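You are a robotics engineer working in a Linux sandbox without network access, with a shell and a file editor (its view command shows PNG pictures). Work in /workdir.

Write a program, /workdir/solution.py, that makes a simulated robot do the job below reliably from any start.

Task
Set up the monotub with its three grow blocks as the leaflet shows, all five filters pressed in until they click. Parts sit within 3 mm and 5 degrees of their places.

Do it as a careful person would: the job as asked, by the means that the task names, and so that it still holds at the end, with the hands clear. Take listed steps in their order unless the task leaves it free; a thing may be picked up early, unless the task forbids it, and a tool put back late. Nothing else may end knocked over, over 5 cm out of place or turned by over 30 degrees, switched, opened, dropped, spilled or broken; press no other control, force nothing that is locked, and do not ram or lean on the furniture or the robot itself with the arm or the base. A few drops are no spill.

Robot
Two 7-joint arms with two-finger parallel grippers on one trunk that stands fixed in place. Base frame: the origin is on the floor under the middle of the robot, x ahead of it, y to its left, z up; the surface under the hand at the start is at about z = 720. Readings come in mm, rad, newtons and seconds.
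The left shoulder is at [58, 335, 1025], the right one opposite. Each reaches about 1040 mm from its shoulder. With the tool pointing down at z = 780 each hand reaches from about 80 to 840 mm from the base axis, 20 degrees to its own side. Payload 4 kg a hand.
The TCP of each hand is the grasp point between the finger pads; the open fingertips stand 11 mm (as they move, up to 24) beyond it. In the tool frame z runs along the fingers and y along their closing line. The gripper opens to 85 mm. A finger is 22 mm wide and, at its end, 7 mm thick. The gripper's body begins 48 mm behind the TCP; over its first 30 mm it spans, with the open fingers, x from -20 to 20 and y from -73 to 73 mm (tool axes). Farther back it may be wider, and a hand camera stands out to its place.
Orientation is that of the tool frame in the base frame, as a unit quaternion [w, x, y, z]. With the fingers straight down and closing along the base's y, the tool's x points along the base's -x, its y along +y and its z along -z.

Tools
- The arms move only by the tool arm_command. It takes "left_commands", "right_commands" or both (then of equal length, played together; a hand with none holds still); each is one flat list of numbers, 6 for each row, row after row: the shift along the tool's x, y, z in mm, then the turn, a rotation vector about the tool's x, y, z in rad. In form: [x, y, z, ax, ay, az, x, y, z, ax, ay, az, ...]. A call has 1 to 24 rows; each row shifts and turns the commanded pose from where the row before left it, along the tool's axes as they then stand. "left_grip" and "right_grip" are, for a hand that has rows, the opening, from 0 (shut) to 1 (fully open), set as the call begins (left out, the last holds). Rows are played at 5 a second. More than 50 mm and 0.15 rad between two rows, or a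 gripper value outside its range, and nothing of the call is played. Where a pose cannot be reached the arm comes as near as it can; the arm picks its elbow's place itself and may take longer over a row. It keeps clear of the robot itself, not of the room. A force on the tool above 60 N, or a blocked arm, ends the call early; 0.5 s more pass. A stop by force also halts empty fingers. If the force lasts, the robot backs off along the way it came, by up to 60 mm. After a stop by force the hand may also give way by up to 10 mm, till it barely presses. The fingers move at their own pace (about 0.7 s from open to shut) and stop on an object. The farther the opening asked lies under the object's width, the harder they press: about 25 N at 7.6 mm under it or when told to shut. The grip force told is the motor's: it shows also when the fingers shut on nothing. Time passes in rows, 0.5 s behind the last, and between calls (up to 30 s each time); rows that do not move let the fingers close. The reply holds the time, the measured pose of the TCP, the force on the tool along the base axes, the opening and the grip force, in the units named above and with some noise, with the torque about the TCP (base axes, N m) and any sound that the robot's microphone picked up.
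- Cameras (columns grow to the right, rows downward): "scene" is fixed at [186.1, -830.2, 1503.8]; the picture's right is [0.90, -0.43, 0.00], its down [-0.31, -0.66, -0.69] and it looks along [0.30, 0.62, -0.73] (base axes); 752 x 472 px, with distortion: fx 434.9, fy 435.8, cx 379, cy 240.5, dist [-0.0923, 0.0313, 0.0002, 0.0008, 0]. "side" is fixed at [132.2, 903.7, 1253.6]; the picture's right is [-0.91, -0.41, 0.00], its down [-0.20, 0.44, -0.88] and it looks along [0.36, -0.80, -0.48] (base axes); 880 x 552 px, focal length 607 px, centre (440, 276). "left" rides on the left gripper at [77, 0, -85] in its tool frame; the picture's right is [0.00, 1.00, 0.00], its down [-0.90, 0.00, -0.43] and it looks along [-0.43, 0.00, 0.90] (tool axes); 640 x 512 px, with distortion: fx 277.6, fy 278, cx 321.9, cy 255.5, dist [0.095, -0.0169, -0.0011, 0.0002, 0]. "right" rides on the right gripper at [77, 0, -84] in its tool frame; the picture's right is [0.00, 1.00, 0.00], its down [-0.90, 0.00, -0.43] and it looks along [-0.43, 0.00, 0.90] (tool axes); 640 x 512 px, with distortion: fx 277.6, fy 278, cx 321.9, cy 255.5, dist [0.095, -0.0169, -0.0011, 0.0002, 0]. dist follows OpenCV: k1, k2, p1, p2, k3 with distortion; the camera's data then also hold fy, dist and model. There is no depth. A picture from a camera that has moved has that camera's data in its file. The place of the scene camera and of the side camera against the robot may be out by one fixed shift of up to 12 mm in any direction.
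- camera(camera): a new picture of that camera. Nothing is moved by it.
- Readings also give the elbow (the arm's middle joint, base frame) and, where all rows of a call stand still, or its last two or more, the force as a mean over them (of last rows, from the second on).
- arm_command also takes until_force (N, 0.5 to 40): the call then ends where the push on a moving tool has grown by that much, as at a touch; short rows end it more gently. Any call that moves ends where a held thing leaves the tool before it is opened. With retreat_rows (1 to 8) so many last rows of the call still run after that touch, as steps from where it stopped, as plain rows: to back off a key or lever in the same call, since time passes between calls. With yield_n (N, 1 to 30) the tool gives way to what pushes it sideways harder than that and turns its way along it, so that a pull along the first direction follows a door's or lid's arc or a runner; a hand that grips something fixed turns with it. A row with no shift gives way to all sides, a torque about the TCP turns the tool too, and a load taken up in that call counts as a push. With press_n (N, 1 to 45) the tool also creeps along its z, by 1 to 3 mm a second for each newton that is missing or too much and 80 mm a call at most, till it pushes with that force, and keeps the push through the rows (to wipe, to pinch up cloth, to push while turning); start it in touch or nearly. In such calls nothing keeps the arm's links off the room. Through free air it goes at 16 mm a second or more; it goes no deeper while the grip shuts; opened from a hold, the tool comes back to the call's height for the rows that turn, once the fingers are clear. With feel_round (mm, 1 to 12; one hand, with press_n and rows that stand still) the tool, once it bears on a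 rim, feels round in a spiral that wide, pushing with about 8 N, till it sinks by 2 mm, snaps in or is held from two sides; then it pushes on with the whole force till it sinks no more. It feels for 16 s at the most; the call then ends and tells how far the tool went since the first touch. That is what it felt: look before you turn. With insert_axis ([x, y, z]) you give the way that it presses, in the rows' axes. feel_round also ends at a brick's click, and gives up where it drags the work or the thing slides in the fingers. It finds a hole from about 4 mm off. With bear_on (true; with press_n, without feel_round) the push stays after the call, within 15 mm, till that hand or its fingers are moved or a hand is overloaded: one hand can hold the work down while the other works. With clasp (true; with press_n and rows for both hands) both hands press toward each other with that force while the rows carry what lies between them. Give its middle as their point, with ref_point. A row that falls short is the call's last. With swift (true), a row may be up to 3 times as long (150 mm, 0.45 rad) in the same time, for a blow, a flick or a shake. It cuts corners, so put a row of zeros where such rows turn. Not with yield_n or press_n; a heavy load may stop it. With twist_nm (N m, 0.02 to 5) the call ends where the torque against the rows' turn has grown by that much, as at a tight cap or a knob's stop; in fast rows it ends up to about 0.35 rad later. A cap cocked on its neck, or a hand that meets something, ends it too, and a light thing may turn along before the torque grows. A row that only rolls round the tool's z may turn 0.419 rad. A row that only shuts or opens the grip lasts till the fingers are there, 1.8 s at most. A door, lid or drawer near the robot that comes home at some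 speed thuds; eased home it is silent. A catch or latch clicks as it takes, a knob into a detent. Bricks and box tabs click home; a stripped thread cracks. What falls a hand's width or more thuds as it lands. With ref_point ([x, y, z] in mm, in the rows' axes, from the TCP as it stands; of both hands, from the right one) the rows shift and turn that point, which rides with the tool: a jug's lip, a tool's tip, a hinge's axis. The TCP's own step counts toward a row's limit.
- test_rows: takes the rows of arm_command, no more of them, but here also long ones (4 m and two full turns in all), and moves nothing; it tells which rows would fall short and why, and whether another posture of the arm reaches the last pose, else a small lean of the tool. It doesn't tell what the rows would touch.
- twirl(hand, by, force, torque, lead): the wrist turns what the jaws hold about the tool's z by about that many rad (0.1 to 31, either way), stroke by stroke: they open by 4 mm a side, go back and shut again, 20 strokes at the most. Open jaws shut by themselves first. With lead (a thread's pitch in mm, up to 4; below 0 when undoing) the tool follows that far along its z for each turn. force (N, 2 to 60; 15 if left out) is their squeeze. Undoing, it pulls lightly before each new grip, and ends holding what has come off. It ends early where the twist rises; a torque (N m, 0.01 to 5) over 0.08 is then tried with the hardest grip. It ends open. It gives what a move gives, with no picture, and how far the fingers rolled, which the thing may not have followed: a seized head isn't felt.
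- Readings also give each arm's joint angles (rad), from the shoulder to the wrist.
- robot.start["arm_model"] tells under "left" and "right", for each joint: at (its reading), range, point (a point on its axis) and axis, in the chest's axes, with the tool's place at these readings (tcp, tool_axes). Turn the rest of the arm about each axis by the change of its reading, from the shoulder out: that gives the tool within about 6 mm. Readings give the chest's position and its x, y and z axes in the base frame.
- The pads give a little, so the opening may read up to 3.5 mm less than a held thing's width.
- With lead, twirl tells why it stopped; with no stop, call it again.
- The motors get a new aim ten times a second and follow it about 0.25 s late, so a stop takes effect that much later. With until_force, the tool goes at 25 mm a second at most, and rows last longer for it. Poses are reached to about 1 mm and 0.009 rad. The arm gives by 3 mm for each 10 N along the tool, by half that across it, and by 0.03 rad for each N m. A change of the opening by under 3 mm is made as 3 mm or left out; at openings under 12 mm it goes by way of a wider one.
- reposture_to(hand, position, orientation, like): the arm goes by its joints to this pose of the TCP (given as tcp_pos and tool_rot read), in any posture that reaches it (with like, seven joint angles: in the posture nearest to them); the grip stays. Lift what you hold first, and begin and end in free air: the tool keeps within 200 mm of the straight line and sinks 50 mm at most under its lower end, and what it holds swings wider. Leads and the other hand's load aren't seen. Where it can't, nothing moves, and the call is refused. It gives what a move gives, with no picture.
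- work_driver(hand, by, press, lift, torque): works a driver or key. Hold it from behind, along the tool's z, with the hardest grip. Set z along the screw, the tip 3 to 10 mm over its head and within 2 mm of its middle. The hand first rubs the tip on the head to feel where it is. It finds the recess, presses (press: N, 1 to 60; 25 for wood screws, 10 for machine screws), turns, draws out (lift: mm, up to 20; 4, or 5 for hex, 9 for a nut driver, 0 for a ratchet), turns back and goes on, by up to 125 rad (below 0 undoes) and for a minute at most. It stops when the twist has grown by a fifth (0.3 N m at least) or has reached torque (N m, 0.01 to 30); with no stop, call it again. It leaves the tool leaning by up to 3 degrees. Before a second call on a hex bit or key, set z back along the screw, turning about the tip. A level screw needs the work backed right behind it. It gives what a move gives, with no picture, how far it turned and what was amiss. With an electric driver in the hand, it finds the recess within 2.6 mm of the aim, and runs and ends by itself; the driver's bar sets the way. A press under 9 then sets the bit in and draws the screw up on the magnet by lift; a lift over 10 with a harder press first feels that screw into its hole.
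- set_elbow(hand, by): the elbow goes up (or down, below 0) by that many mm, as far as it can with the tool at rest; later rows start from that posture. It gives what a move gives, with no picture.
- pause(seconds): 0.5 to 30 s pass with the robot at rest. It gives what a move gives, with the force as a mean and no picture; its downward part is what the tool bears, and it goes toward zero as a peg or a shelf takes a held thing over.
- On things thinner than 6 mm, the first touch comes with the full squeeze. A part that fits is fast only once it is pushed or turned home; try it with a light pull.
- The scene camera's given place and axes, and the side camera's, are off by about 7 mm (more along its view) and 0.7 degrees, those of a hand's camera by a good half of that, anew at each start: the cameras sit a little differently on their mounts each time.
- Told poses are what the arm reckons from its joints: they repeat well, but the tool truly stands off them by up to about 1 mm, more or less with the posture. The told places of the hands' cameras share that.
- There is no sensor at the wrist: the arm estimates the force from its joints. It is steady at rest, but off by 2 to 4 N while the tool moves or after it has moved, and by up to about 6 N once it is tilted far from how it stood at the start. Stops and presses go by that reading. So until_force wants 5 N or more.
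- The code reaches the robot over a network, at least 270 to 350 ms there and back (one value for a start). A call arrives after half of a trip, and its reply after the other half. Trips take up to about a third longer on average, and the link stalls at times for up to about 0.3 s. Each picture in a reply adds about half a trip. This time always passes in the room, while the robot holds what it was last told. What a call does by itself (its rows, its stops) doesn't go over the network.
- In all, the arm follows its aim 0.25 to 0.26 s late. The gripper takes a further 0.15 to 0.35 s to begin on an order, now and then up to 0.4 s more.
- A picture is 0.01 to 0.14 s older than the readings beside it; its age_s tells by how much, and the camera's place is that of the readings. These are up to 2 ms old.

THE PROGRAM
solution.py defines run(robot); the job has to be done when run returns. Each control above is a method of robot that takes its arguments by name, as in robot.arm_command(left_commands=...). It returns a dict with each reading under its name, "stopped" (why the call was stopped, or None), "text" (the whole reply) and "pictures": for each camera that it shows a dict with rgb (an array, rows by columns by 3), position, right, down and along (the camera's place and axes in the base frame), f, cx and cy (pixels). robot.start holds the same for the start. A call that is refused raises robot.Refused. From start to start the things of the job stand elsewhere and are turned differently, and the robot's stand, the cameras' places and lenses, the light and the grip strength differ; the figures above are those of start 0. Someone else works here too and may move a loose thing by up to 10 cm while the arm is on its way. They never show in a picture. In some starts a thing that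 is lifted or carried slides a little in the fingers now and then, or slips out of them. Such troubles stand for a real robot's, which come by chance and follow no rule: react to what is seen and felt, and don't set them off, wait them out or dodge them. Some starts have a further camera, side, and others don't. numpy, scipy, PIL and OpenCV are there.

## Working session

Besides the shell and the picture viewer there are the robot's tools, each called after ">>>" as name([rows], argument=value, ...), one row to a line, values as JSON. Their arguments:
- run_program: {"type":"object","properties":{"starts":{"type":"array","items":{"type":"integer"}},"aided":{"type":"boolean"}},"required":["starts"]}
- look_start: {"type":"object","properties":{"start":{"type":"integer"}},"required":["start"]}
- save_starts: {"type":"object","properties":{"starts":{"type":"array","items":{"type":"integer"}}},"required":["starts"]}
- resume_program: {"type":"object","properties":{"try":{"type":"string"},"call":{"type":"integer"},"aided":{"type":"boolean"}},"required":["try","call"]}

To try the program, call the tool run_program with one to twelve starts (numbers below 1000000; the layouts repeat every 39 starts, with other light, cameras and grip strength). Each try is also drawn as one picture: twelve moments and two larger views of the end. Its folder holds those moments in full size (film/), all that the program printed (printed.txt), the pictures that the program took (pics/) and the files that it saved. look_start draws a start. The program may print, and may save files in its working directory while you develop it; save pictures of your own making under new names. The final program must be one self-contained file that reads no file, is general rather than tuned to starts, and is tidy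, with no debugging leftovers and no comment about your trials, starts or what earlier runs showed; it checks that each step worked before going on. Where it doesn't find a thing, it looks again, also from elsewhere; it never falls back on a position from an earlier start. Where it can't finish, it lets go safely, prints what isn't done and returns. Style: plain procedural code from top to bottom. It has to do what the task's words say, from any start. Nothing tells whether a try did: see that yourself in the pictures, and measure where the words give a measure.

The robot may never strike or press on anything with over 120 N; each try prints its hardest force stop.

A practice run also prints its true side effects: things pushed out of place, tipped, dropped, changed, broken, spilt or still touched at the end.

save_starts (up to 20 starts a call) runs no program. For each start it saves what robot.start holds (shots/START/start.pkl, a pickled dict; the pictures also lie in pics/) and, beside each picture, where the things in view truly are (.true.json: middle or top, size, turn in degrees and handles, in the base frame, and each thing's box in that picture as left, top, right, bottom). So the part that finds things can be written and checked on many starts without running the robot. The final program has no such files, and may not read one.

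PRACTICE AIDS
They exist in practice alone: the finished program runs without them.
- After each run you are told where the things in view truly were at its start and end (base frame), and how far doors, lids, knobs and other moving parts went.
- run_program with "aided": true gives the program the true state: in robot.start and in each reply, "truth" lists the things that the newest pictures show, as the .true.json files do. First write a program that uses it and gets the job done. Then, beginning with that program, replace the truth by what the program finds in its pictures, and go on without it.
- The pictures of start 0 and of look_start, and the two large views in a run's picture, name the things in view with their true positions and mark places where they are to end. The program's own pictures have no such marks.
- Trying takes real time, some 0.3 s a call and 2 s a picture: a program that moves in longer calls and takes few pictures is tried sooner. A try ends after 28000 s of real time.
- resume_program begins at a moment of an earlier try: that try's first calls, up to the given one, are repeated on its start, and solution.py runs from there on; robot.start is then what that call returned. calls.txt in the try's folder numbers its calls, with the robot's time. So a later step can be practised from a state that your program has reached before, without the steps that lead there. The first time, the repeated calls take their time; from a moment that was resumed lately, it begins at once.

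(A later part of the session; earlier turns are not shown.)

```bash
cd /workdir; wc -l src/*.py; ls runs | tail -15; ls tmp | head -80
```

```text
  230 src/a_base.py
  272 src/b_shapes.py
  300 src/c_vision.py
  180 src/d_track.py
  357 src/e_plan.py
  638 src/f_act.py
 1977 total
032_start235
032_start236
032_start237
032_start238
032_start239
033_start240
033_start241
033_start242
033_start243
033_start244
033_start245
033_start246
033_start247
033_start248
033_start249
a.png
b.png
c.png
c1.py
cal1.py
cal2.py
cal4.py
calls.py
clr.py
col.py
dims.py
drift.py
e1.py
e10.py
e2.py
e3.py
e4.py
e5.py
e6.py
e7.py
e8.py
e9.py
ed.py
ed1.py
ed2.py
ed3.py
ed4.py
exp_repost.py
f1.png
f11.png
f2.png
f22.png
f26.png
f3.png
f30.png
f4.png
f5.png
fall.py
fill.py
fit39.pkl
fit40.pkl
fit41.pkl
fit42.pkl
fit43.pkl
fit44.pkl
fit45.pkl
fit46.pkl
fit47.pkl
fit48.pkl
fit49.pkl
fit50.pkl
gridcam.py
gridmove.py
inhand.py
inhand2.py
judge.py
lay.py
leaf0.png
leaf1.png
leaf2.png
leaf3.png
leaf4.png
leaf5.png
leaf6.png
leaf7.png
mem.py
memlog.txt
mount.py
o1
o1.txt
o2
o2.txt
over.py
p1.txt
p13.py
p2.txt
padstat.py
part.py
replay.py
risk.py
```

```bash
cd /workdir; cat src/f_act.py
```

```text
# ---------------------------------------------------------------- getting about

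def follow(hand):
    """Lets what a hand holds go along with it, and checks that it is still held."""
    thing = BOT.held[hand]
    if thing:
        thing.pose = BOT.tool[hand] @ inv(thing.grip)
        if width_of(hand) < thing.width - 4 or 'left the tool' in str(BOT.reply['stopped']):
            BOT.held[hand] = None
            lose(thing)
            expect(False, f'the {thing.kind.name} slipped out of the fingers')


def go(hand, *poses, **options):
    ended = move({hand: poses}, **options)
    follow(hand)
    return ended


def creep(hand, *poses, step=5.0, force=8):
    """Moves slowly and stops at a touch. Tells whether the hand got to the last pose."""
    go(hand, *poses, step=step, until_force=force)
    return apart(BOT.tool[hand], poses[-1])[0] < 3


def close_in(hand, pose):
    """Corrects the place of a hand that is nearly at a pose till it is there."""
    for _ in range(4):
        distance, angle = apart(BOT.tool[hand], pose)
        if distance < 0.7 and angle < 0.4:
            return
        go(hand, pose, step=3)


def load_of(hand):
    """Points of what a hand holds, in the tool frame."""
    thing = BOT.held[hand]
    return carry(inv(thing.grip), thing.kind.edges[:, 0]) if thing else np.zeros((0, 3))


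def drawn_out(hand, tool):
    """Where a hand goes from a pose to come clear of what it is at."""
    way = plan_exit(tool, tool, width_of(hand), carry(tool, load_of(hand)))
    return shifted(tool, EXIT * (way.outward if way else way_out(tool)))


def rise(hand, height):
    """Draws a hand out along its fingers and then straight up to a height."""
    clear = drawn_out(hand, BOT.tool[hand])
    go(hand, clear, step=15)
    go(hand, raised(clear, max(height - clear[2, 3], 0)))


def flipped(hand):
    """Whether the shoulder or the wrist of an arm has turned over, so that a joint may soon run into its end."""
    joints = np.array(BOT.reply[hand + '_joint angles'])
    return joints[[1, 5]].min() < -0.3 or np.abs(joints[[0, 2, 4]]).max() > 2.5


def unflip(hand):
    """Brings an arm that has flipped back to its usual posture, high above the table."""
    if flipped(hand):
        note('UNFLIP', hand, np.round(BOT.reply[hand + '_joint angles'], 2))  #D
        rise(hand, 1080)
        pose = raised(PARKED[hand], 60)
        try:
            keep(BOT.robot.reposture_to(hand=hand, position=pose[:3, 3].tolist(), like=[0, 0.4, 0, 1.5, 0, 1.3, 0],
                                        orientation=np.roll(Rotation.from_matrix(pose[:3, :3]).as_quat(), 1).tolist()))
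        except BOT.robot.Refused:
            note('REFUSED')  #D
            go(hand, pose)
        follow(hand)


def ease(hand):
    """Frees an arm that has run into the end of a joint: the tool rises a little and turns toward straight down."""
    yaw, pitch, roll = tool_angles(hand, BOT.tool[hand])
    note('EASE', hand, round(pitch), round(roll))  #D
    go(hand, at(*(BOT.tool[hand][:3, 3] + 40 * UP)) @ pointing(yaw, pitch / 2, roll / 2), step=10)


def route(hand, pose, step, opening):
    """Poses that lead to a pose over whatever is in between, with a load no higher than it has to be."""
    thing = BOT.held[hand]
    points = np.r_[gripper_skin(round(max(width_of(hand), opening or 0)))[::3], load_of(hand)]
    heights = terrain(0 if thing and all(map(known, KIT.things)) else 130, thing)
    path = plan_detour(hand, pose, step) if thing else path_through(hand, [pose], step)
    places = np.array([some[:3, 3] for some in path])
    needs = places[:, 2] - [headroom(heights, carry(some, points)) for some in path]
    needs[[0, -1]] = np.maximum(needs, places[:, 2])[[0, -1]]
    levels = (needs - 1.3 * norm(places[:, None, :2] - places[:, :2], axis=2)).max(axis=1)
    return [raised(some, level - some[2, 3]) for some, level in zip(path, levels)]


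def travel(hand, pose, opening=None):
    """Goes to a pose, slowly with a load. Tells whether the arm reaches it."""
    step = 25 if BOT.held[hand] else 40
    for _ in range(2):
        unflip(hand)
        way = route(hand, pose, step, opening) if max(apart(BOT.tool[hand], pose)) > 12 else []
        expect(go(hand, *way, pose, step=1.25 * step - 1, opening=opening), 'the way was blocked')
        distance, angle = apart(BOT.tool[hand], within_reach(hand, pose))
        if distance < 8 and angle < 3:
            return True
        note('SHORT', hand, round(distance), round(angle), np.round(BOT.reply[hand + '_joint angles'], 2))  #D
        if distance > 40:
            ease(hand)
    return False


def reach(hand, pose, opening=None):
    expect(travel(hand, pose, opening), f'the {hand} arm falls short')


def park(hand):
    if apart(BOT.tool[hand], PARKED[hand])[0] > 20:
        travel(hand, PARKED[hand], OPEN)


# ---------------------------------------------------------------- looking over the table

def tour():
    """Pictures of the whole table from above, each time from other places."""
    shift = np.array([(0, 0, 0), (-70, 60, -30), (50, -40, 20)][KIT.tours % 3])
    KIT.tours += 1
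    views = []
    for hand in HANDS:
        unflip(hand)
        if BOT.tool[hand][2, 3] < 980:
            park(hand)
    for place, pitch in (((560, 480, 1150), 5), ((430, 340, 1120), 12), ((720, 270, 1150), 30)):
        move({hand: [viewpoint((place + shift) * (1, SIDE[hand], 1), 180, pitch)] for hand in HANDS}, opening=OPEN)
        views += [look(hand) for hand in HANDS]
    for hand in HANDS:
        post = viewpoint(((560, 90, 1170) + shift) * (1, SIDE[hand], 1), 90 * SIDE[hand], 20)
        move({hand: [post], OTHER[hand]: [PARKED[OTHER[hand]]]})
        views.append(look(hand))
    return views


def views_round(place, radius):
    """Close pictures, from four sides, of something at a place."""
    views, distance, heights = [], 70 + 0.85 * radius, terrain(130)
    for side in spokes(4, 0.5):
        eye = place + distance * np.r_[side, 1.5]
        post = cheapest([post for hand in HANDS for post in posts_for(hand, place, eye, heights)],
                        lambda post: 5 * (views != [] and post.hand != views[-1].hand))
        if post:
            park(OTHER[post.hand])
            travel(post.hand, post.tool, OPEN)
            views.append(look(post.hand))
    return views


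def examine(thing, overview):
    """Finds a thing that may have fallen, wherever and however it lies."""
    for place in sightings(thing, overview):
        views = views_round(place, thing.kind.radius)
        result = len(views) > 1 and fit_fallen(thing, views, place)
        if result and result.share > thing.kind.sure - 0.12:
            settle(thing, result.pose)
            if tilt_of(thing.pose) < 5 and thing.pose[2, 3] < TABLE + 3:
                thing.pose = at(*thing.pose[:2, 3], TABLE) @ rz(heading(thing.pose[:3, 0]))
            thing.examined = True
            note('EXAMINED', thing.kind.name, show(thing.pose), round(result.share, 2))  #D
            return


def find_all(views, things):
    """Finds things again, or anew where they stand upright. Loose ones that are not found are lost."""
    for thing in things:
        if not (known(thing) and locate(thing, views)):
            result = search(thing, views, *WHOLE_TABLE)
            if result:
                settle(thing, result.pose)
            elif not thing.placed:
                lose(thing)


def survey():
    """Looks for everything on the table again, closely for the things that are in doubt or not found."""
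    views = tour()
    for thing in loose_ones():
        if thing.doubtful:
            lose(thing)
    find_all(views, [KIT.top] + list(filter(known, loose_ones())))
    for thing in loose_ones():
        if not known(thing):
            examine(thing, views)
        thing.doubtful = False


def first_survey():
    """Calibrates the hand cameras on the fingers and the things, and finds the things."""
    views = [view_of(hand, BOT.robot.start['pictures'][hand]) for hand in HANDS] + tour()
    for view in views[2:4]:
        find_pads(view)
    calibrate(views, [], (3, 2, 2))
    unsure = [thing for thing in KIT.things if thing.kind.radius > 50]
    for attempt in range(4):
        if attempt > 1:
            views += tour()
        for thing in unsure:
            lose(thing)
        find_all(views, unsure)
        calibrate(views, list(filter(known, KIT.things)), (7, 5, 4, 3, 2, 2, 1.5))
        unsure = [thing for thing in KIT.things if fit_thing(thing, thing.pose, views).share < thing.kind.sure - 0.03]
        note('UNSURE', attempt, [thing.kind.name for thing in unsure if attempt or known(thing)])  #D
        if not unsure:
            break
    expect(known(KIT.tub), 'the tub cannot be found')
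    found = list(filter(known, KIT.things))
    feet = np.concatenate([carry(thing.pose, thing.kind.edges[:, 0])[:, :2] for thing in found])
    KIT.area = np.insert(ConvexHull(feet).equations, 2, 0, axis=1)[None]
    patterns = [speckles(thing.pose, views, solids_of(found, thing)) for thing in found if thing.kind is BLOCK]
    KIT.speckles = [pattern for pattern in patterns if pattern is not None]
    note('survey', [(t.kind.name, show(t.pose)) for t in KIT.things], [show(inv(MOUNT) @ BOT.mount[h]) for h in HANDS])  #D


def stays(thing, view):
    """Finds a thing again, from higher up if need be. Tells whether it still is where it was."""
    hand, before = view.hand, thing.pose
    share = locate(thing, [view])
    sure = share > thing.kind.sure - 0.08 * (apart(before, thing.pose)[0] < 1.5)
    if not sure:
        rise(hand, 1080)
        least = 0 if thing.placed or thing.examined else thing.kind.sure
        expect(locate(thing, [look(hand)]) > least, f'the {thing.kind.name} is not as it was')
    distance, angle = apart(before, thing.pose)
    if distance > 8 or (angle > 6 and thing.kind.period):
        return False
    return sure or (go(hand, drawn_out(hand, view.tool)) and creep(hand, view.tool))


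def watch(hand):
    """A picture of the tub's rim, best from a corner, past the big part that the other hand holds over it."""
    posts, heights, target = [], terrain(130), carry(KIT.tub.pose, (0, 0, 60))
    for side in spokes(24):
        for post in posts_for(hand, target, carry(KIT.tub.pose, (*300 * side, 290)), heights):
            post.cost += 12 * (side[0] ** 2 - side[1] ** 2) ** 2
            posts.append(post)
    post = cheapest(posts, lambda post: crowding(hand, post.tool, BOT.tool[OTHER[hand]]))
    expect(post, 'there is no place to watch the tub from')
    travel(hand, post.tool, OPEN)
    return look(hand)


# ---------------------------------------------------------------- taking and putting

def take(way):
    """Takes a thing as planned, looking at it on the way down. Tells False if it has been moved."""
    hand, thing, grip, outward = way.hand, way.thing, way.grip, way.take.exit.outward
    note('take', thing.kind.name, hand, tool_angles(hand, thing.pose @ way.take.tool).round(), round(way.cost, 1), way.take.opening)  #D
    park(OTHER[hand])
    reach(hand, shifted(thing.pose @ way.take.tool, EXIT * outward + 65 * UP), way.take.opening)
    if not stays(thing, look(hand)):
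        return False
    go(hand, shifted(thing.pose @ way.take.tool, EXIT * outward), step=20, rest=2)
    if not stays(thing, look(hand)):
        return False
    arrived = creep(hand, thing.pose @ way.take.tool)
    if not stays(thing, look(hand)):
        rise(hand, 0)
        return False
    expect(arrived, f'something is in the way at the {thing.kind.name}')
    excess = set_grip(hand, grip.width - 12) - grip.width
    note('width', width_of(hand))  #D
    most = {GRID.name: 12, BLOCK.name: 5}.get(thing.kind.name, 3)
    expect(-3.6 < excess < most, f'the fingers missed the {thing.kind.name}')
    in_wall = thing.kind is VENT and any(apart(KIT.tub.pose @ vent, thing.pose)[0] < 25 for vent in VENTS)
    outward = thing.pose[:3, 0] if in_wall else outward
    thing.grip, thing.width, BOT.held[hand] = grip.tool, grip.width, thing
    go(hand, shifted(BOT.tool[hand], EXIT * outward), step=8)
    expect(find_in_hand(thing, look(hand)), f'the {thing.kind.name} cannot be made out in the fingers')
    return True


def let_go(hand, way):
    """Opens a hand and draws it up, clear of what it held."""
    BOT.held[hand] = None
    set_grip(hand, way.opening)
    if way.seat.by_wall:
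        target = parting(place_of(way.seat), BOT.tool[hand], width_of(hand))
        for _ in range(3):
            go(hand, halfway(BOT.tool[hand], target), step=1.5)
        go(hand, target, step=1)
    go(hand, shifted(BOT.tool[hand], 40 * way_out(BOT.tool[hand])), step=10)


def set_aside(hand, seats):
    """Sets the held thing down on the table, feeling for it. Tells whether its pose is sure."""
    thing = BOT.held[hand]
    way = plan_put(hand, thing, seats, thing.grip, thing.width)
    expect(way, f'there is no room to set the {thing.kind.name} down')
    goal = KIT.table.pose @ way.local
    note('aside', show(goal), tool_angles(hand, goal @ thing.grip).round(), round(way.cost, 1))  #D
    reach(hand, raised(goal, 35) @ thing.grip)
    seen = find_in_hand(thing, look(hand))
    arrived = creep(hand, goal @ thing.grip, step=3)
    let_go(hand, way)
    thing.pose = goal
    return seen and arrived and tilt_of(way.seat.lean) < 1


def aim(hand, seats, offset):
    """Brings the held thing to an offset from the best of its seats, and looks at both. Returns the way."""
    thing = BOT.held[hand]
    big = thing.kind.radius > 100
    for _ in range(4):
        way = plan_put(hand, thing, seats, thing.grip, thing.width)
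        expect(way, f'the {thing.kind.name} cannot be put in its place as it is held')
        held = place_of(way.seat) @ offset @ inv(way.seat.local) @ way.local
        reach(hand, raised(held, way.seat.entry + 20) @ thing.grip)
        view, tub, grip = look(hand), KIT.tub.pose, thing.grip
        still = stays(KIT.top, watch(OTHER[hand]) if big else view)
        expect(find_in_hand(thing, view), f'the {thing.kind.name} cannot be made out in the fingers')
        follow(hand)
        if still and apart(grip, thing.grip)[1] < 3:
            if thing.kind is BLOCK:
                settle(KIT.tub, fit_filled_tub(view).pose)
                note('FILLED', show(inv(tub) @ KIT.tub.pose))  #D
            if big and apart(tub, KIT.tub.pose)[0] < 2.5:
                settle(KIT.tub, halfway(tub, KIT.tub.pose))
            note('put', thing.kind.name, tool_angles(hand, way.seat.base.pose @ way.local @ thing.grip).round(), round(way.cost, 1))  #D
            return way
        park(OTHER[hand])
    raise Setback('things do not keep still')


def lower(hand, goal, entry):
    """Lowers the held thing from the height entry to a pose. Tells whether it got there."""
    thing = BOT.held[hand]
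    if entry > 50:
        go(hand, raised(goal, entry) @ thing.grip, step=10)
        if not creep(hand, raised(goal, 20) @ thing.grip):
            return False
        find_in_hand(thing, look(hand))
        entry = 16
    go(hand, raised(goal, entry) @ thing.grip, step=10)
    close_in(hand, raised(goal, entry) @ thing.grip)
    if creep(hand, raised(goal, 2.5) @ thing.grip, step=3) and not BOT.reply['stopped']:
        close_in(hand, raised(goal, 2.5) @ thing.grip)
        creep(hand, goal @ thing.grip, step=1)
    note('lowered', show(inv(goal) @ thing.pose), force_on(hand))  #D
    return thing.pose[2, 3] - goal[2, 3] < 3.5


def press(shifts):
    """Pushes on in small steps till there is a click, then eases off. Tells whether it clicked."""
    hand = list(shifts)[0]
    before, steps = force_on(hand), 0

    def push():
        return (before - force_on(hand)) @ unit(shifts[hand])
    while 'snap' not in BOT.heard and steps < 22 and push() < 34:
        nudge(shifts)
        steps += 1
    note('pressed', steps, BOT.heard, [force_on(h) for h in shifts])  #D
    while push() > 2 and steps > 0:
        back = min(max(int(push() / 5), 1), steps)
        nudge({name: -back * shift for name, shift in shifts.items()})
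        steps -= back
    follow(hand)
    return 'snap' in BOT.heard


def put_in(hand, seats):
    """Lowers the held thing into one of its seats; the fan filter is pressed home."""
    thing = BOT.held[hand]
    for _ in range(3):
        way = aim(hand, seats, at())
        goal, BOT.heard = way.seat.base.pose @ way.local, ''
        if thing.kind is CAP:
            done = thing.clicked = lower(hand, raised(goal, 2.5), way.seat.entry) and press({hand: -1.2 * UP})
        else:
            done = lower(hand, goal, way.seat.entry)
        if done:
            let_go(hand, way)
            thing.pose = place_of(way.seat)
            return
        go(hand, raised(goal, way.seat.entry) @ thing.grip, step=12)
    expect(False, f'the {thing.kind.name} does not go into its place')


def brace(hand, grip):
    """Pinches a wall of the tub. Tells False if the tub has been moved."""
    reach(hand, raised(KIT.tub.pose @ grip, 60), 30)
    if not stays(KIT.tub, look(hand)):
        return False
    expect(creep(hand, raised(KIT.tub.pose @ grip, 35), KIT.tub.pose @ grip), 'something is in the way at the wall')
    expect(0.8 < set_grip(hand, 0) < 6, 'the fingers missed the wall')
    return True


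def unbrace(hand):
    set_grip(hand, width_of(hand) + 18)
    rise(hand, 0)
    park(hand)


def pull_tub(way):
    """Pulls the tub along the table by one of its walls."""
    note('PULL', way.hand, way.shift.round())  #D
    park(OTHER[way.hand])
    if brace(way.hand, way.tool):
        KIT.pulled, before = True, BOT.tool[way.hand]
        creep(way.hand, shifted(before, way.shift), step=2, force=25)
        settle(KIT.tub, shifted(KIT.tub.pose, (BOT.tool[way.hand] - before)[:3, 3] * (1, 1, 0)))
        expect(locate(KIT.tub, [look(way.hand)]), 'the tub is not where it was pulled')
        unbrace(way.hand)


def enter_vent(hand, goal):
    """Brings the held filter's stem into a vent and presses it home. Tells whether it clicked."""
    thing, outward = BOT.held[hand], goal[:3, 0]
    before, nearly, home = (shifted(goal, gap * outward) @ thing.grip for gap in (NEARLY + 12, NEARLY, 1))

    def gap():
        return (thing.pose - goal)[:3, 3] @ outward
    go(hand, raised(before, 60), step=20)
    expect(creep(hand, before, nearly) or creep(hand, nearly), 'something is in the way at the vent')
    go(hand, nearly)
    BOT.heard = ''
    if not creep(hand, home, step=1.5):
        note('again', show(inv(goal) @ thing.pose), force_on(hand))  #D
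        creep(hand, home, step=1, force=10)
    note('entered', show(inv(goal) @ thing.pose), force_on(hand))  #D
    if gap() > 8.5:
        send({hand: []}, 4, press_n=10, feel_round=4, insert_axis=(-outward @ BOT.tool[hand][:3, :3]).tolist())
        follow(hand)
        note('felt', show(inv(goal) @ thing.pose), force_on(hand), BOT.reply['text'][:300])  #D
    if gap() < 8.5 and press({hand: -1.2 * outward, OTHER[hand]: 1.2 * outward}):
        return True
    creep(hand, shifted(BOT.tool[hand], 35 * outward), step=3, force=20)
    return gap() < 12


def push_in(hand, seats):
    """Pushes the held filter into a vent till it clicks, while the other hand holds the tub."""
    thing, helper = BOT.held[hand], OTHER[hand]
    for _ in range(3):
        way = aim(hand, seats, at(55) if thing.grip[0, 0] < 0 else at(10, 0, 45))
        if not brace(helper, way.brace.tool):
            park(helper)
            continue
        view = look(hand)
        expect(locate(KIT.tub, [view]) and find_in_hand(thing, view), 'the filter or its vent cannot be seen')
        goal = KIT.tub.pose @ way.local
        thing.clicked = enter_vent(hand, goal)
        if thing.clicked:
            BOT.held[hand], thing.pose = None, goal
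            set_grip(hand, way.opening)
            go(hand, shifted(BOT.tool[hand], 12 * goal[:3, 0]), step=12)
        go(hand, raised(shifted(goal, 40 * goal[:3, 0]), 30) @ thing.grip, step=12)
        unbrace(helper)
        if thing.clicked:
            return
    expect(False, 'the vent filter does not click')


def look_at_seat(hand, thing):
    """Measures a thing that has been let go in its seat, and what it sits on."""
    go(hand, raised(BOT.tool[hand], 125 if thing.kind.radius > 50 else 25), opening=OPEN)
    view, before = look(hand), KIT.top.pose
    if thing.kind is not LID:
        expect(locate(KIT.top, [view]), 'the tub is not where it was')
    if thing.kind is BLOCK:
        measure_contents(view)
    pose = thing.pose = KIT.top.pose @ inv(before) @ thing.pose
    result = fit_thing(thing, pose, [view], PERCHED)
    note('SITS', thing.kind.name, show(inv(pose) @ result.pose), round(result.share, 2), result.count)  #D
    expect(result.share > thing.kind.sure - 0.1, f'the {thing.kind.name} is not where it was put')
    if thing.kind is not VENT and abs(result.pose - pose)[2, 3] < 4.5 and tilt_of(result.pose) < 4:
        result = fit_thing(thing, pose, [view])
        note('LEVEL', thing.kind.name, show(inv(pose) @ result.pose), round(result.share, 2), result.count)  #D
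    thing.pose = result.pose


def seated(thing, seat):
    """Whether a thing is in a seat. A filter must have clicked, and then sits fast."""
    kind, error = thing.kind, inv(place_of(seat)) @ likest(thing.kind, thing.pose, place_of(seat))
    shift = carry(error, kind.middle) - kind.middle
    if thing.placed or kind is VENT or kind is CAP:
        return (thing.placed or thing.clicked) and norm(shift) < 6
    askew = apart(error, at())[1] if kind.period else tilt_of(error)
    slack = {GRID.name: 1.9, BLOCK.name: 2.4, LID.name: 2.2}.get(kind.name, 4)    # the others are held by their holes
    return norm(shift[:2]) < slack and abs(shift[2]) < 3 and askew < 3.5


# ---------------------------------------------------------------- the job

def free_hands():
    """Takes the empty hands out of the way, and sets down what the others hold."""
    for hand in HANDS:
        if not BOT.held[hand] and apart(BOT.tool[hand], PARKED[hand])[0] > 20:
            set_grip(hand, width_of(hand) + 16)
            rise(hand, 1000)
            park(hand)
    for hand in HANDS:
        if BOT.held[hand]:
            thing = BOT.held[hand]
            lying = [attitude for attitude in (at(), ry(90), ry(-90), rx(90), rx(-90), ry(180))
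                     if max((attitude @ like @ inv(thing.pose))[2, 2] for like in thing.kind.likenesses) > 0.6]
            set_aside(hand, [seat for attitude in lying for seat in islice(free_seats(thing, attitude), 300)])


def sitter(kind, seats):
    """The part of a kind that is in one of some seats, and from now on counts as placed, or None."""
    for thing, seat in product(KIT.things, seats):
        if thing.kind is kind and seated(thing, seat):
            thing.pose, thing.placed = likest(kind, thing.pose, place_of(seat)), True
            return thing
    return None


def bring(kind, seats):
    """Brings a part of a kind into one of some seats, or does what is needed before that."""
    things = loose_ones(kind)
    pull = things and kind is VENT and not KIT.pulled and plan_pull(things[0], seats)
    if pull:
        pull_tub(pull)
        return
    way = plan_step(things, seats)
    for thing in things:
        thing.doubtful = not way
    expect(way, f'no {kind.name} is found that can be brought to its place')
    hand, thing, tool = way.hand, way.thing, way.thing.pose @ way.take.tool
    try:
        if not take(way):
            return
        if way.put.seat.base is KIT.table:
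            thing.doubtful = not set_aside(hand, [way.put.seat])
            return
        (push_in if kind is VENT else put_in)(hand, seats)
        look_at_seat(hand, thing)
    except Setback:
        thing.doubtful = True
        thing.failed += [(hand, tool)] if known(thing) else []
        raise


def install(kind, seats):
    """Sees to it that a part of a kind is in one of some seats, trying again where something goes wrong."""
    upset = False
    for _ in range(12):
        try:
            if upset or any(thing.doubtful for thing in loose_ones()):
                free_hands()
                survey()
            upset = False
            if not sitter(kind, seats):
                bring(kind, seats)
            if sitter(kind, seats):
                return sitter(kind, seats)
        except Setback as setback:
            print(f'Looking again, as {setback}.')
            upset = True
    raise Setback(f'the {kind.name} could not be put in its place')


def blocks_stay():
    """Looks into the tub. Tells whether its blocks are still in their seats; those that are not count as loose."""
    blocks = [thing for thing in KIT.things if thing.kind is BLOCK]
    target, heights = carry(KIT.tub.pose, (0, 0, 70)), terrain(130)
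    post = cheapest(post for hand in HANDS for post in posts_for(hand, target, target + (-40, 0, 280), heights))
    if post:
        park(OTHER[post.hand])
        travel(post.hand, post.tool, OPEN)
        view = look(post.hand)
        locate(KIT.tub, [view])
        measure_contents(view)
        for block in blocks:
            result = fit_thing(block, block.pose, [view], PERCHED)
            distance, angle = apart(block.pose, result.pose)
            block.doubtful = result.share < BLOCK.sure - 0.15 or distance > 5 or angle > 4
            error = min(apart(block.pose, place_of(block_seats(x)[0]))[0] for x in POCKETS)
            note('CHECK', round(error, 2), round(result.share, 2), result.count)  #D
            block.placed = error < 2.7 and not block.doubtful
    return all(block.placed for block in blocks)


def fill_tub():
    """The steps before the lid. The middle block goes in first, so that its weight holds the grid in place."""
    install(GRID, [seat_of(KIT.tub, at(z=4), 135)])
    for x in POCKETS:
        install(BLOCK, block_seats(x))
    for vent in sorted(VENTS, key=lambda vent: -(KIT.tub.pose @ vent)[0, 3]):
        install(VENT, vent_seats(vent))


def assemble():
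    """The steps of the leaflet, in its order."""
    fill_tub()
    if not blocks_stay():
        fill_tub()
    KIT.top = install(LID, [seat_of(KIT.tub, at(z=120) @ rz(yaw), 18) for yaw in (0, 180)])
    install(NOZZLE, [seat_of(KIT.top, at(*NOZZLE_HOLE, 5), 22)])
    install(GAUGE, [seat_of(KIT.top, at(*GAUGE_HOLE, 6), 22)])
    fan = install(FAN, [seat_of(KIT.top, at(*FAN_HOLE, 14), 18)])
    install(CAP, [seat_of(fan, at(z=18), 16)])


def clear_away():
    """Leaves the hands empty and out of the way. A thing that finds no room is set down where it is."""
    try:
        free_hands()
    except Setback:
        for hand in HANDS:
            if BOT.held[hand]:
                move({hand: [raised(BOT.tool[hand], TABLE - BOT.tool[hand][2, 3])]}, step=5, until_force=6)
                set_grip(hand, width_of(hand) + 16)
                move({hand: [raised(BOT.tool[hand], 120)]})


def begin(robot):
    BOT.robot, BOT.tool, BOT.heard = robot, {}, ''
    BOT.gain = {hand: np.ones(3) for hand in HANDS}
    BOT.mount = {hand: MOUNT for hand in HANDS}
    BOT.held = {hand: None for hand in HANDS}
    keep(robot.start)
    unknown = at(*WHOLE_TABLE[0], -2000)
    KIT.things = [Record(kind=kind, pose=unknown, last=unknown, placed=kind is TUB, clicked=False, doubtful=False,
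                         examined=False, failed=[]) for kind in PARTS]
    KIT.tub, KIT.top, KIT.grid = KIT.things[0], KIT.things[0], KIT.things[2]
    KIT.table = Record(pose=at(z=TABLE))
    KIT.area, KIT.tours, KIT.pulled = np.array([[(1, 0, 0, -900)]]), 0, False


def run(robot):
    begin(robot)
    try:
        first_survey()
        assemble()
    except Setback as setback:
        print(f'Stopping, as {setback}.')
    clear_away()
    undone = [thing.kind.name for thing in loose_ones()]
    print('Not in place: ' + ', '.join(undone) + '.' if undone else 'The monotub is set up.')
```

```bash
cd /workdir; cat src/d_track.py; grep -n "" runs/033_start247/log.txt | sed -n '1,400p' | grep -n -i -E "fan filter|EXAMINED|Looking" | cut -c1-200 | head -60
```

```text
# ---------------------------------------------------------------- keeping track of the things
# A thing has a kind and a pose. It counts as placed once it belongs to the tub and moves with it.
# The play of a fit is given along and about three axes: those of the base, or of the tool for GRIPPED.

WHOLE_TABLE = (620, -40), (400, 820)    # its middle, and how far it reaches from there
RESTING = [10, 10, 0.01, 0.005, 0.005, 10]
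FLOATING = [10, 10, 3, 0.005, 0.005, 10]
PERCHED = [5, 5, 2, 2, 2, 5]
FALLEN = [5, 5, 5, 5, 5, 5]
GRIPPED = [5, 0.5, 5, 1.5, 8, 1.5]


def known(thing):
    return thing.pose[2, 3] > 0


def lose(thing):
    """Puts a thing far under the place where it was last known to be."""
    if known(thing):
        thing.last, thing.pose = thing.pose, at(*thing.pose[:2, 3], -2000)


def loose_ones(*kinds):
    """The things that are not yet placed; with kinds, those of them that are known and of these kinds."""
    loose = [thing for thing in KIT.things if not thing.placed]
    return [thing for thing in loose if known(thing) and any(thing.kind is kind for kind in kinds)] if kinds else loose


def company(thing):
    """The things that move as one with a thing."""
    return [other for other in KIT.things if other.placed] if thing.placed else [thing]


def fit_thing(thing, pose, views, play=RESTING):
    others = np.r_[solids_of(KIT.things, *company(thing)),
                   moved_solids(pose @ inv(thing.pose), solids_of(company(thing), thing))]
    return fit(thing.kind, pose, views, others, leeway(at(), pose, play))


def search(thing, views, middle, half):
    """The best fit of a thing that stands upright in an area, away from the others of its kind, or None."""
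    level = thing.pose[2, 3] if thing.placed and thing is not KIT.tub else TABLE
    twins = [carry(other.pose, other.kind.middle) for other in KIT.things
             if other.kind is thing.kind and other is not thing]
    best = None
    for pose, score in candidates(thing.kind, views, middle, half, level, 3 + len(twins)):
        if score < 0.2 or any(norm(carry(pose, thing.kind.middle) - twin) < 30 for twin in twins):
            continue
        step = {VENT.name: 30, LID.name: 180}.get(thing.kind.name, 360)
        for yaw in range(0, 360, step):
            result = fit_thing(thing, pose @ rz(yaw), views)
            result.merit = result.share + score
            if result.merit > (best.merit if best else 0.8) and result.share > 0.35:
                best = result
    note('search', thing.kind.name, best and (show(best.pose), round(best.share, 2), round(best.merit, 2), best.count))  #D
    return best


def likest(kind, pose, other):
    """Of the poses in which a part looks as it does at a pose, the most upright and nearest to another."""
    return min((pose @ like for like in kind.likenesses), key=lambda new: 100 * tilt_of(new) + apart(new, other)[1])


def settle(thing, pose):
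    """Gives a thing a new pose, and takes its company along."""
    change = likest(thing.kind, pose, thing.pose) @ inv(thing.pose)
    for other in company(thing):
        other.pose = change @ other.pose


def trim(thing, view):
    """Corrects the height of a camera on its mount by a big thing under it, whose own height is known."""
    result = fit_thing(thing, thing.pose, [view], FLOATING)
    if result.share > 0.72 and result.count > 150 and view.tool[2, 3] < 1000 and camera_of(view)[2, 2] < -0.72:
        error = np.clip((result.pose - thing.pose)[2, 3], -1.6, 1.6)
        note('trim', view.hand, round(error, 2), round(result.share, 2), result.count)  #D
        BOT.mount[view.hand] = inv(view.tool) @ raised(camera_of(view), -error / 2)


def fit_near(thing, views, enough=0.8):
    """The fit of a thing at its place or, if that is not good enough, a clearly better one from round about."""
    fits = [fit_thing(thing, thing.pose, views)]
    fits += [fit_thing(thing, shifted(thing.pose, (*3.5 * side, 0)), views) for side in spokes(8)
             if fits[0].share < enough]
    return max(fits, key=lambda some: some.share - min(apart(some.pose, thing.pose)[0], 5) / 100)


def fit_filled_tub(view):
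    """Fits the tub together with what is in it, for a view that shows little of its rim."""
    parts = [(inv(KIT.tub.pose) @ thing.pose, thing.kind) for thing in company(KIT.tub)]
    whole = Record(middle=TUB.middle, edges=np.concatenate([moved_edges(pose, kind.edges) for pose, kind in parts]),
                   solids=np.concatenate([moved_solids(pose, kind.solids) for pose, kind in parts[1:]]))
    return fit(whole, KIT.tub.pose, [view], solids_of(loose_ones()), leeway(at(), KIT.tub.pose, RESTING))


def measure_contents(view):
    """Measures anew where the grid and the blocks are that have been placed in the tub."""
    for thing in company(KIT.tub):
        if thing.kind is GRID or thing.kind is BLOCK:
            thing.pose = fit_near(thing, [view], 0.9).pose
            note('CONTENT', thing.kind.name, show(inv(KIT.tub.pose) @ thing.pose))  #D


def locate(thing, views):
    """Finds a thing again at or near its place. Returns the share of its edges that bear it out, 0 if too few."""
    result = fit_near(thing, views)
    note('locate', thing.kind.name, show(inv(thing.pose) @ result.pose), round(result.share, 2), result.count)  #D
    if result.share < thing.kind.sure + 0.05 and tilt_of(thing.pose) < 5:
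        other = search(thing, views, thing.pose[:2, 3], (130, 130))
        if other and other.share > result.share:
            result = other
    if result.share < 0.4:
        return 0
    settle(thing, result.pose)
    if thing is KIT.top and len(views) == 1:
        trim(thing, views[0])
        settle(thing, fit_thing(thing, thing.pose, views).pose)
    return result.share


def find_in_hand(thing, view):
    """Finds how a held thing sits in the fingers, where it may have slid or swung. Tells whether it did."""
    def attempt(pose, *reaches):
        return fit(thing.kind, pose, [view], solids_of([]), leeway(view.tool, pose, GRIPPED), *reaches)
    result = attempt(view.tool @ inv(thing.grip))
    if result.share < thing.kind.sure + 0.03:
        slides = [at(x, 0, z) @ about((0, 0, 10), ry(angle))
                  for x, z, angle in product((-6, 0, 6), (0, 6, 12, 18), range(-40, 41, 8))]
        rough = [attempt(view.tool @ slide @ inv(thing.grip), (5, 3, 2)) for slide in slides]
        rough.sort(key=lambda some: -some.share)
        slid = max((attempt(some.pose) for some in rough[:5]), key=lambda some: some.share)
        result = slid if slid.share > result.share + 0.1 else result
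    note('in hand', thing.kind.name, show(inv(view.tool) @ result.pose @ thing.grip), round(result.share, 2), result.count)  #D
    if result.share < thing.kind.sure - 0.15:
        return False
    thing.pose, thing.grip = result.pose, inv(result.pose) @ view.tool
    return True


def sightings(thing, views):
    """The likeliest places for the middle of a lost thing, which may lie at any height."""
    others, found, places = solids_of(KIT.things, thing), [], []
    for level in range(0, 140, 33):
        for pose, score in candidates(thing.kind, views, *WHOLE_TABLE, TABLE + level, 15):
            outside = max(distances(pose[None, :3, 3], KIT.area)[0], 0)
            score -= norm((pose - thing.pose)[:2, 3]) / 1200 + level / 2000 + outside / 300
            found.append((score, carry(pose, thing.kind.middle)))
    for _, place in sorted(found, key=lambda some: -some[0]):
        if distances(place[None], others)[0] > 0 and all(norm((place - other)[:2]) > 45 for other in places):
            places.append(place)
    note('sightings', [(round(float(a), 2), b.round()) for a, b in sorted(found, key=lambda some: -some[0])[:6]], np.round(places[:3]).tolist())  #D
    return places[:3]


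def fit_fallen(thing, views, place):
    """The best fit, in any attitude, of a thing near a place. A block's top is told by its speckles."""
    others, fits, starts = solids_of(KIT.things, thing), [], list(tumbles(thing.kind, views, place))
    if norm(carry(thing.last, thing.kind.middle) - place) < 45:
        starts.append((thing.last, max(score for _, score in starts)))
    for (pose, score), yaw in product(starts, (0, 180) if thing.kind is LID else (0,)):
        result = fit_thing(thing, pose @ rz(yaw), views, FALLEN)
        result.merit = result.share + score / 2
        if distances(carry(result.pose, thing.kind.middle[None]), others)[0] > 0:
            fits.append(result)
        note('tumble', show(result.pose), round(result.share, 2), round(float(score), 2))  #D
    fallen = max(fits, key=lambda result: result.merit, default=None)
    upright = search(thing, views, place[:2], (60, 60))
    best = max(filter(None, (fallen, upright)), key=lambda result: result.share, default=None)
    if best and thing.kind is BLOCK:
        fits = [fit_thing(thing, best.pose @ about(BLOCK.middle, ry(roll) @ rz(yaw)), views, FALLEN)
                for roll, yaw in product(range(0, 360, 90), (0, 180))]
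        for result in fits:
            pattern = speckles(result.pose, views, others)
            match = 0.35 if pattern is None else max([0] + [pattern @ other for other in KIT.speckles])
            result.merit = result.share + match / 2
            note('speckles', show(result.pose), round(result.share, 2), pattern is not None and (np.array(KIT.speckles) @ pattern).round(2))  #D
        best = max(fits, key=lambda result: result.merit - tilt_of(result.pose) / 1e4)
    return best


15:15:14 t22 search fan filter ('(516.2 -428.5 720.0 | -0.0 0.0 1.2)', (0.95), (1.77), 391)
17:17:14 t22 survey [('tub', '(587.6 6.4 720.0 | 0.0 0.0 39.4)'), ('lid', '(689.0 -388.8 720.0 | 0.0 0.0 -90.6)'), ('drain grid', '(754.9 332.7 720.0 | 0.0 -0.0 -12.3)'), ('grow block', '(461.2 280.1 
68:68:90 t201 locate fan filter (0.3 -0.4 -0.0 | 0.0 -0.0 -1.0) 0.96 329
92:92:100 t240 EXAMINED grow block (445.5 380.9 720.0 | 0.0 0.0 81.6) 0.94
261:261:432 t894 take fan filter right [-195.   -0.   -0.] 13.7 67.5
262:262:434 t899 locate fan filter (0.2 -0.4 -0.0 | 0.0 0.0 -1.3) 0.92 84
263:263:436 t901 locate fan filter (0.5 -0.1 -0.0 | -0.0 0.0 0.8) 0.92 84
264:264:438 t905 locate fan filter (-0.3 -0.2 -0.0 | -0.0 -0.0 -1.5) 0.82 84
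266:266:441 t910 in hand fan filter (-0.5 0.0 1.4 | 0.0 -0.7 0.0) 0.88 84
269:269:442 t915 SETBACK the fan filter slipped out of the fingers
284:284:463 t960 search fan filter None
297:297:472 t986 search fan filter None
310:310:482 t1017 search fan filter None
311:311:482 t1017 SETBACK no fan filter is found that can be brought to its place
326:326:503 t1064 search fan filter None
339:339:507 t1076 search fan filter None
352:352:511 t1087 search fan filter None
353:353:511 t1087 SETBACK no fan filter is found that can be brought to its place
368:368:537 t1147 search fan filter None
381:381:544 t1171 search fan filter None
394:394:550 t1186 search fan filter None
395:395:550 t1186 SETBACK no fan filter is found that can be brought to its place
```

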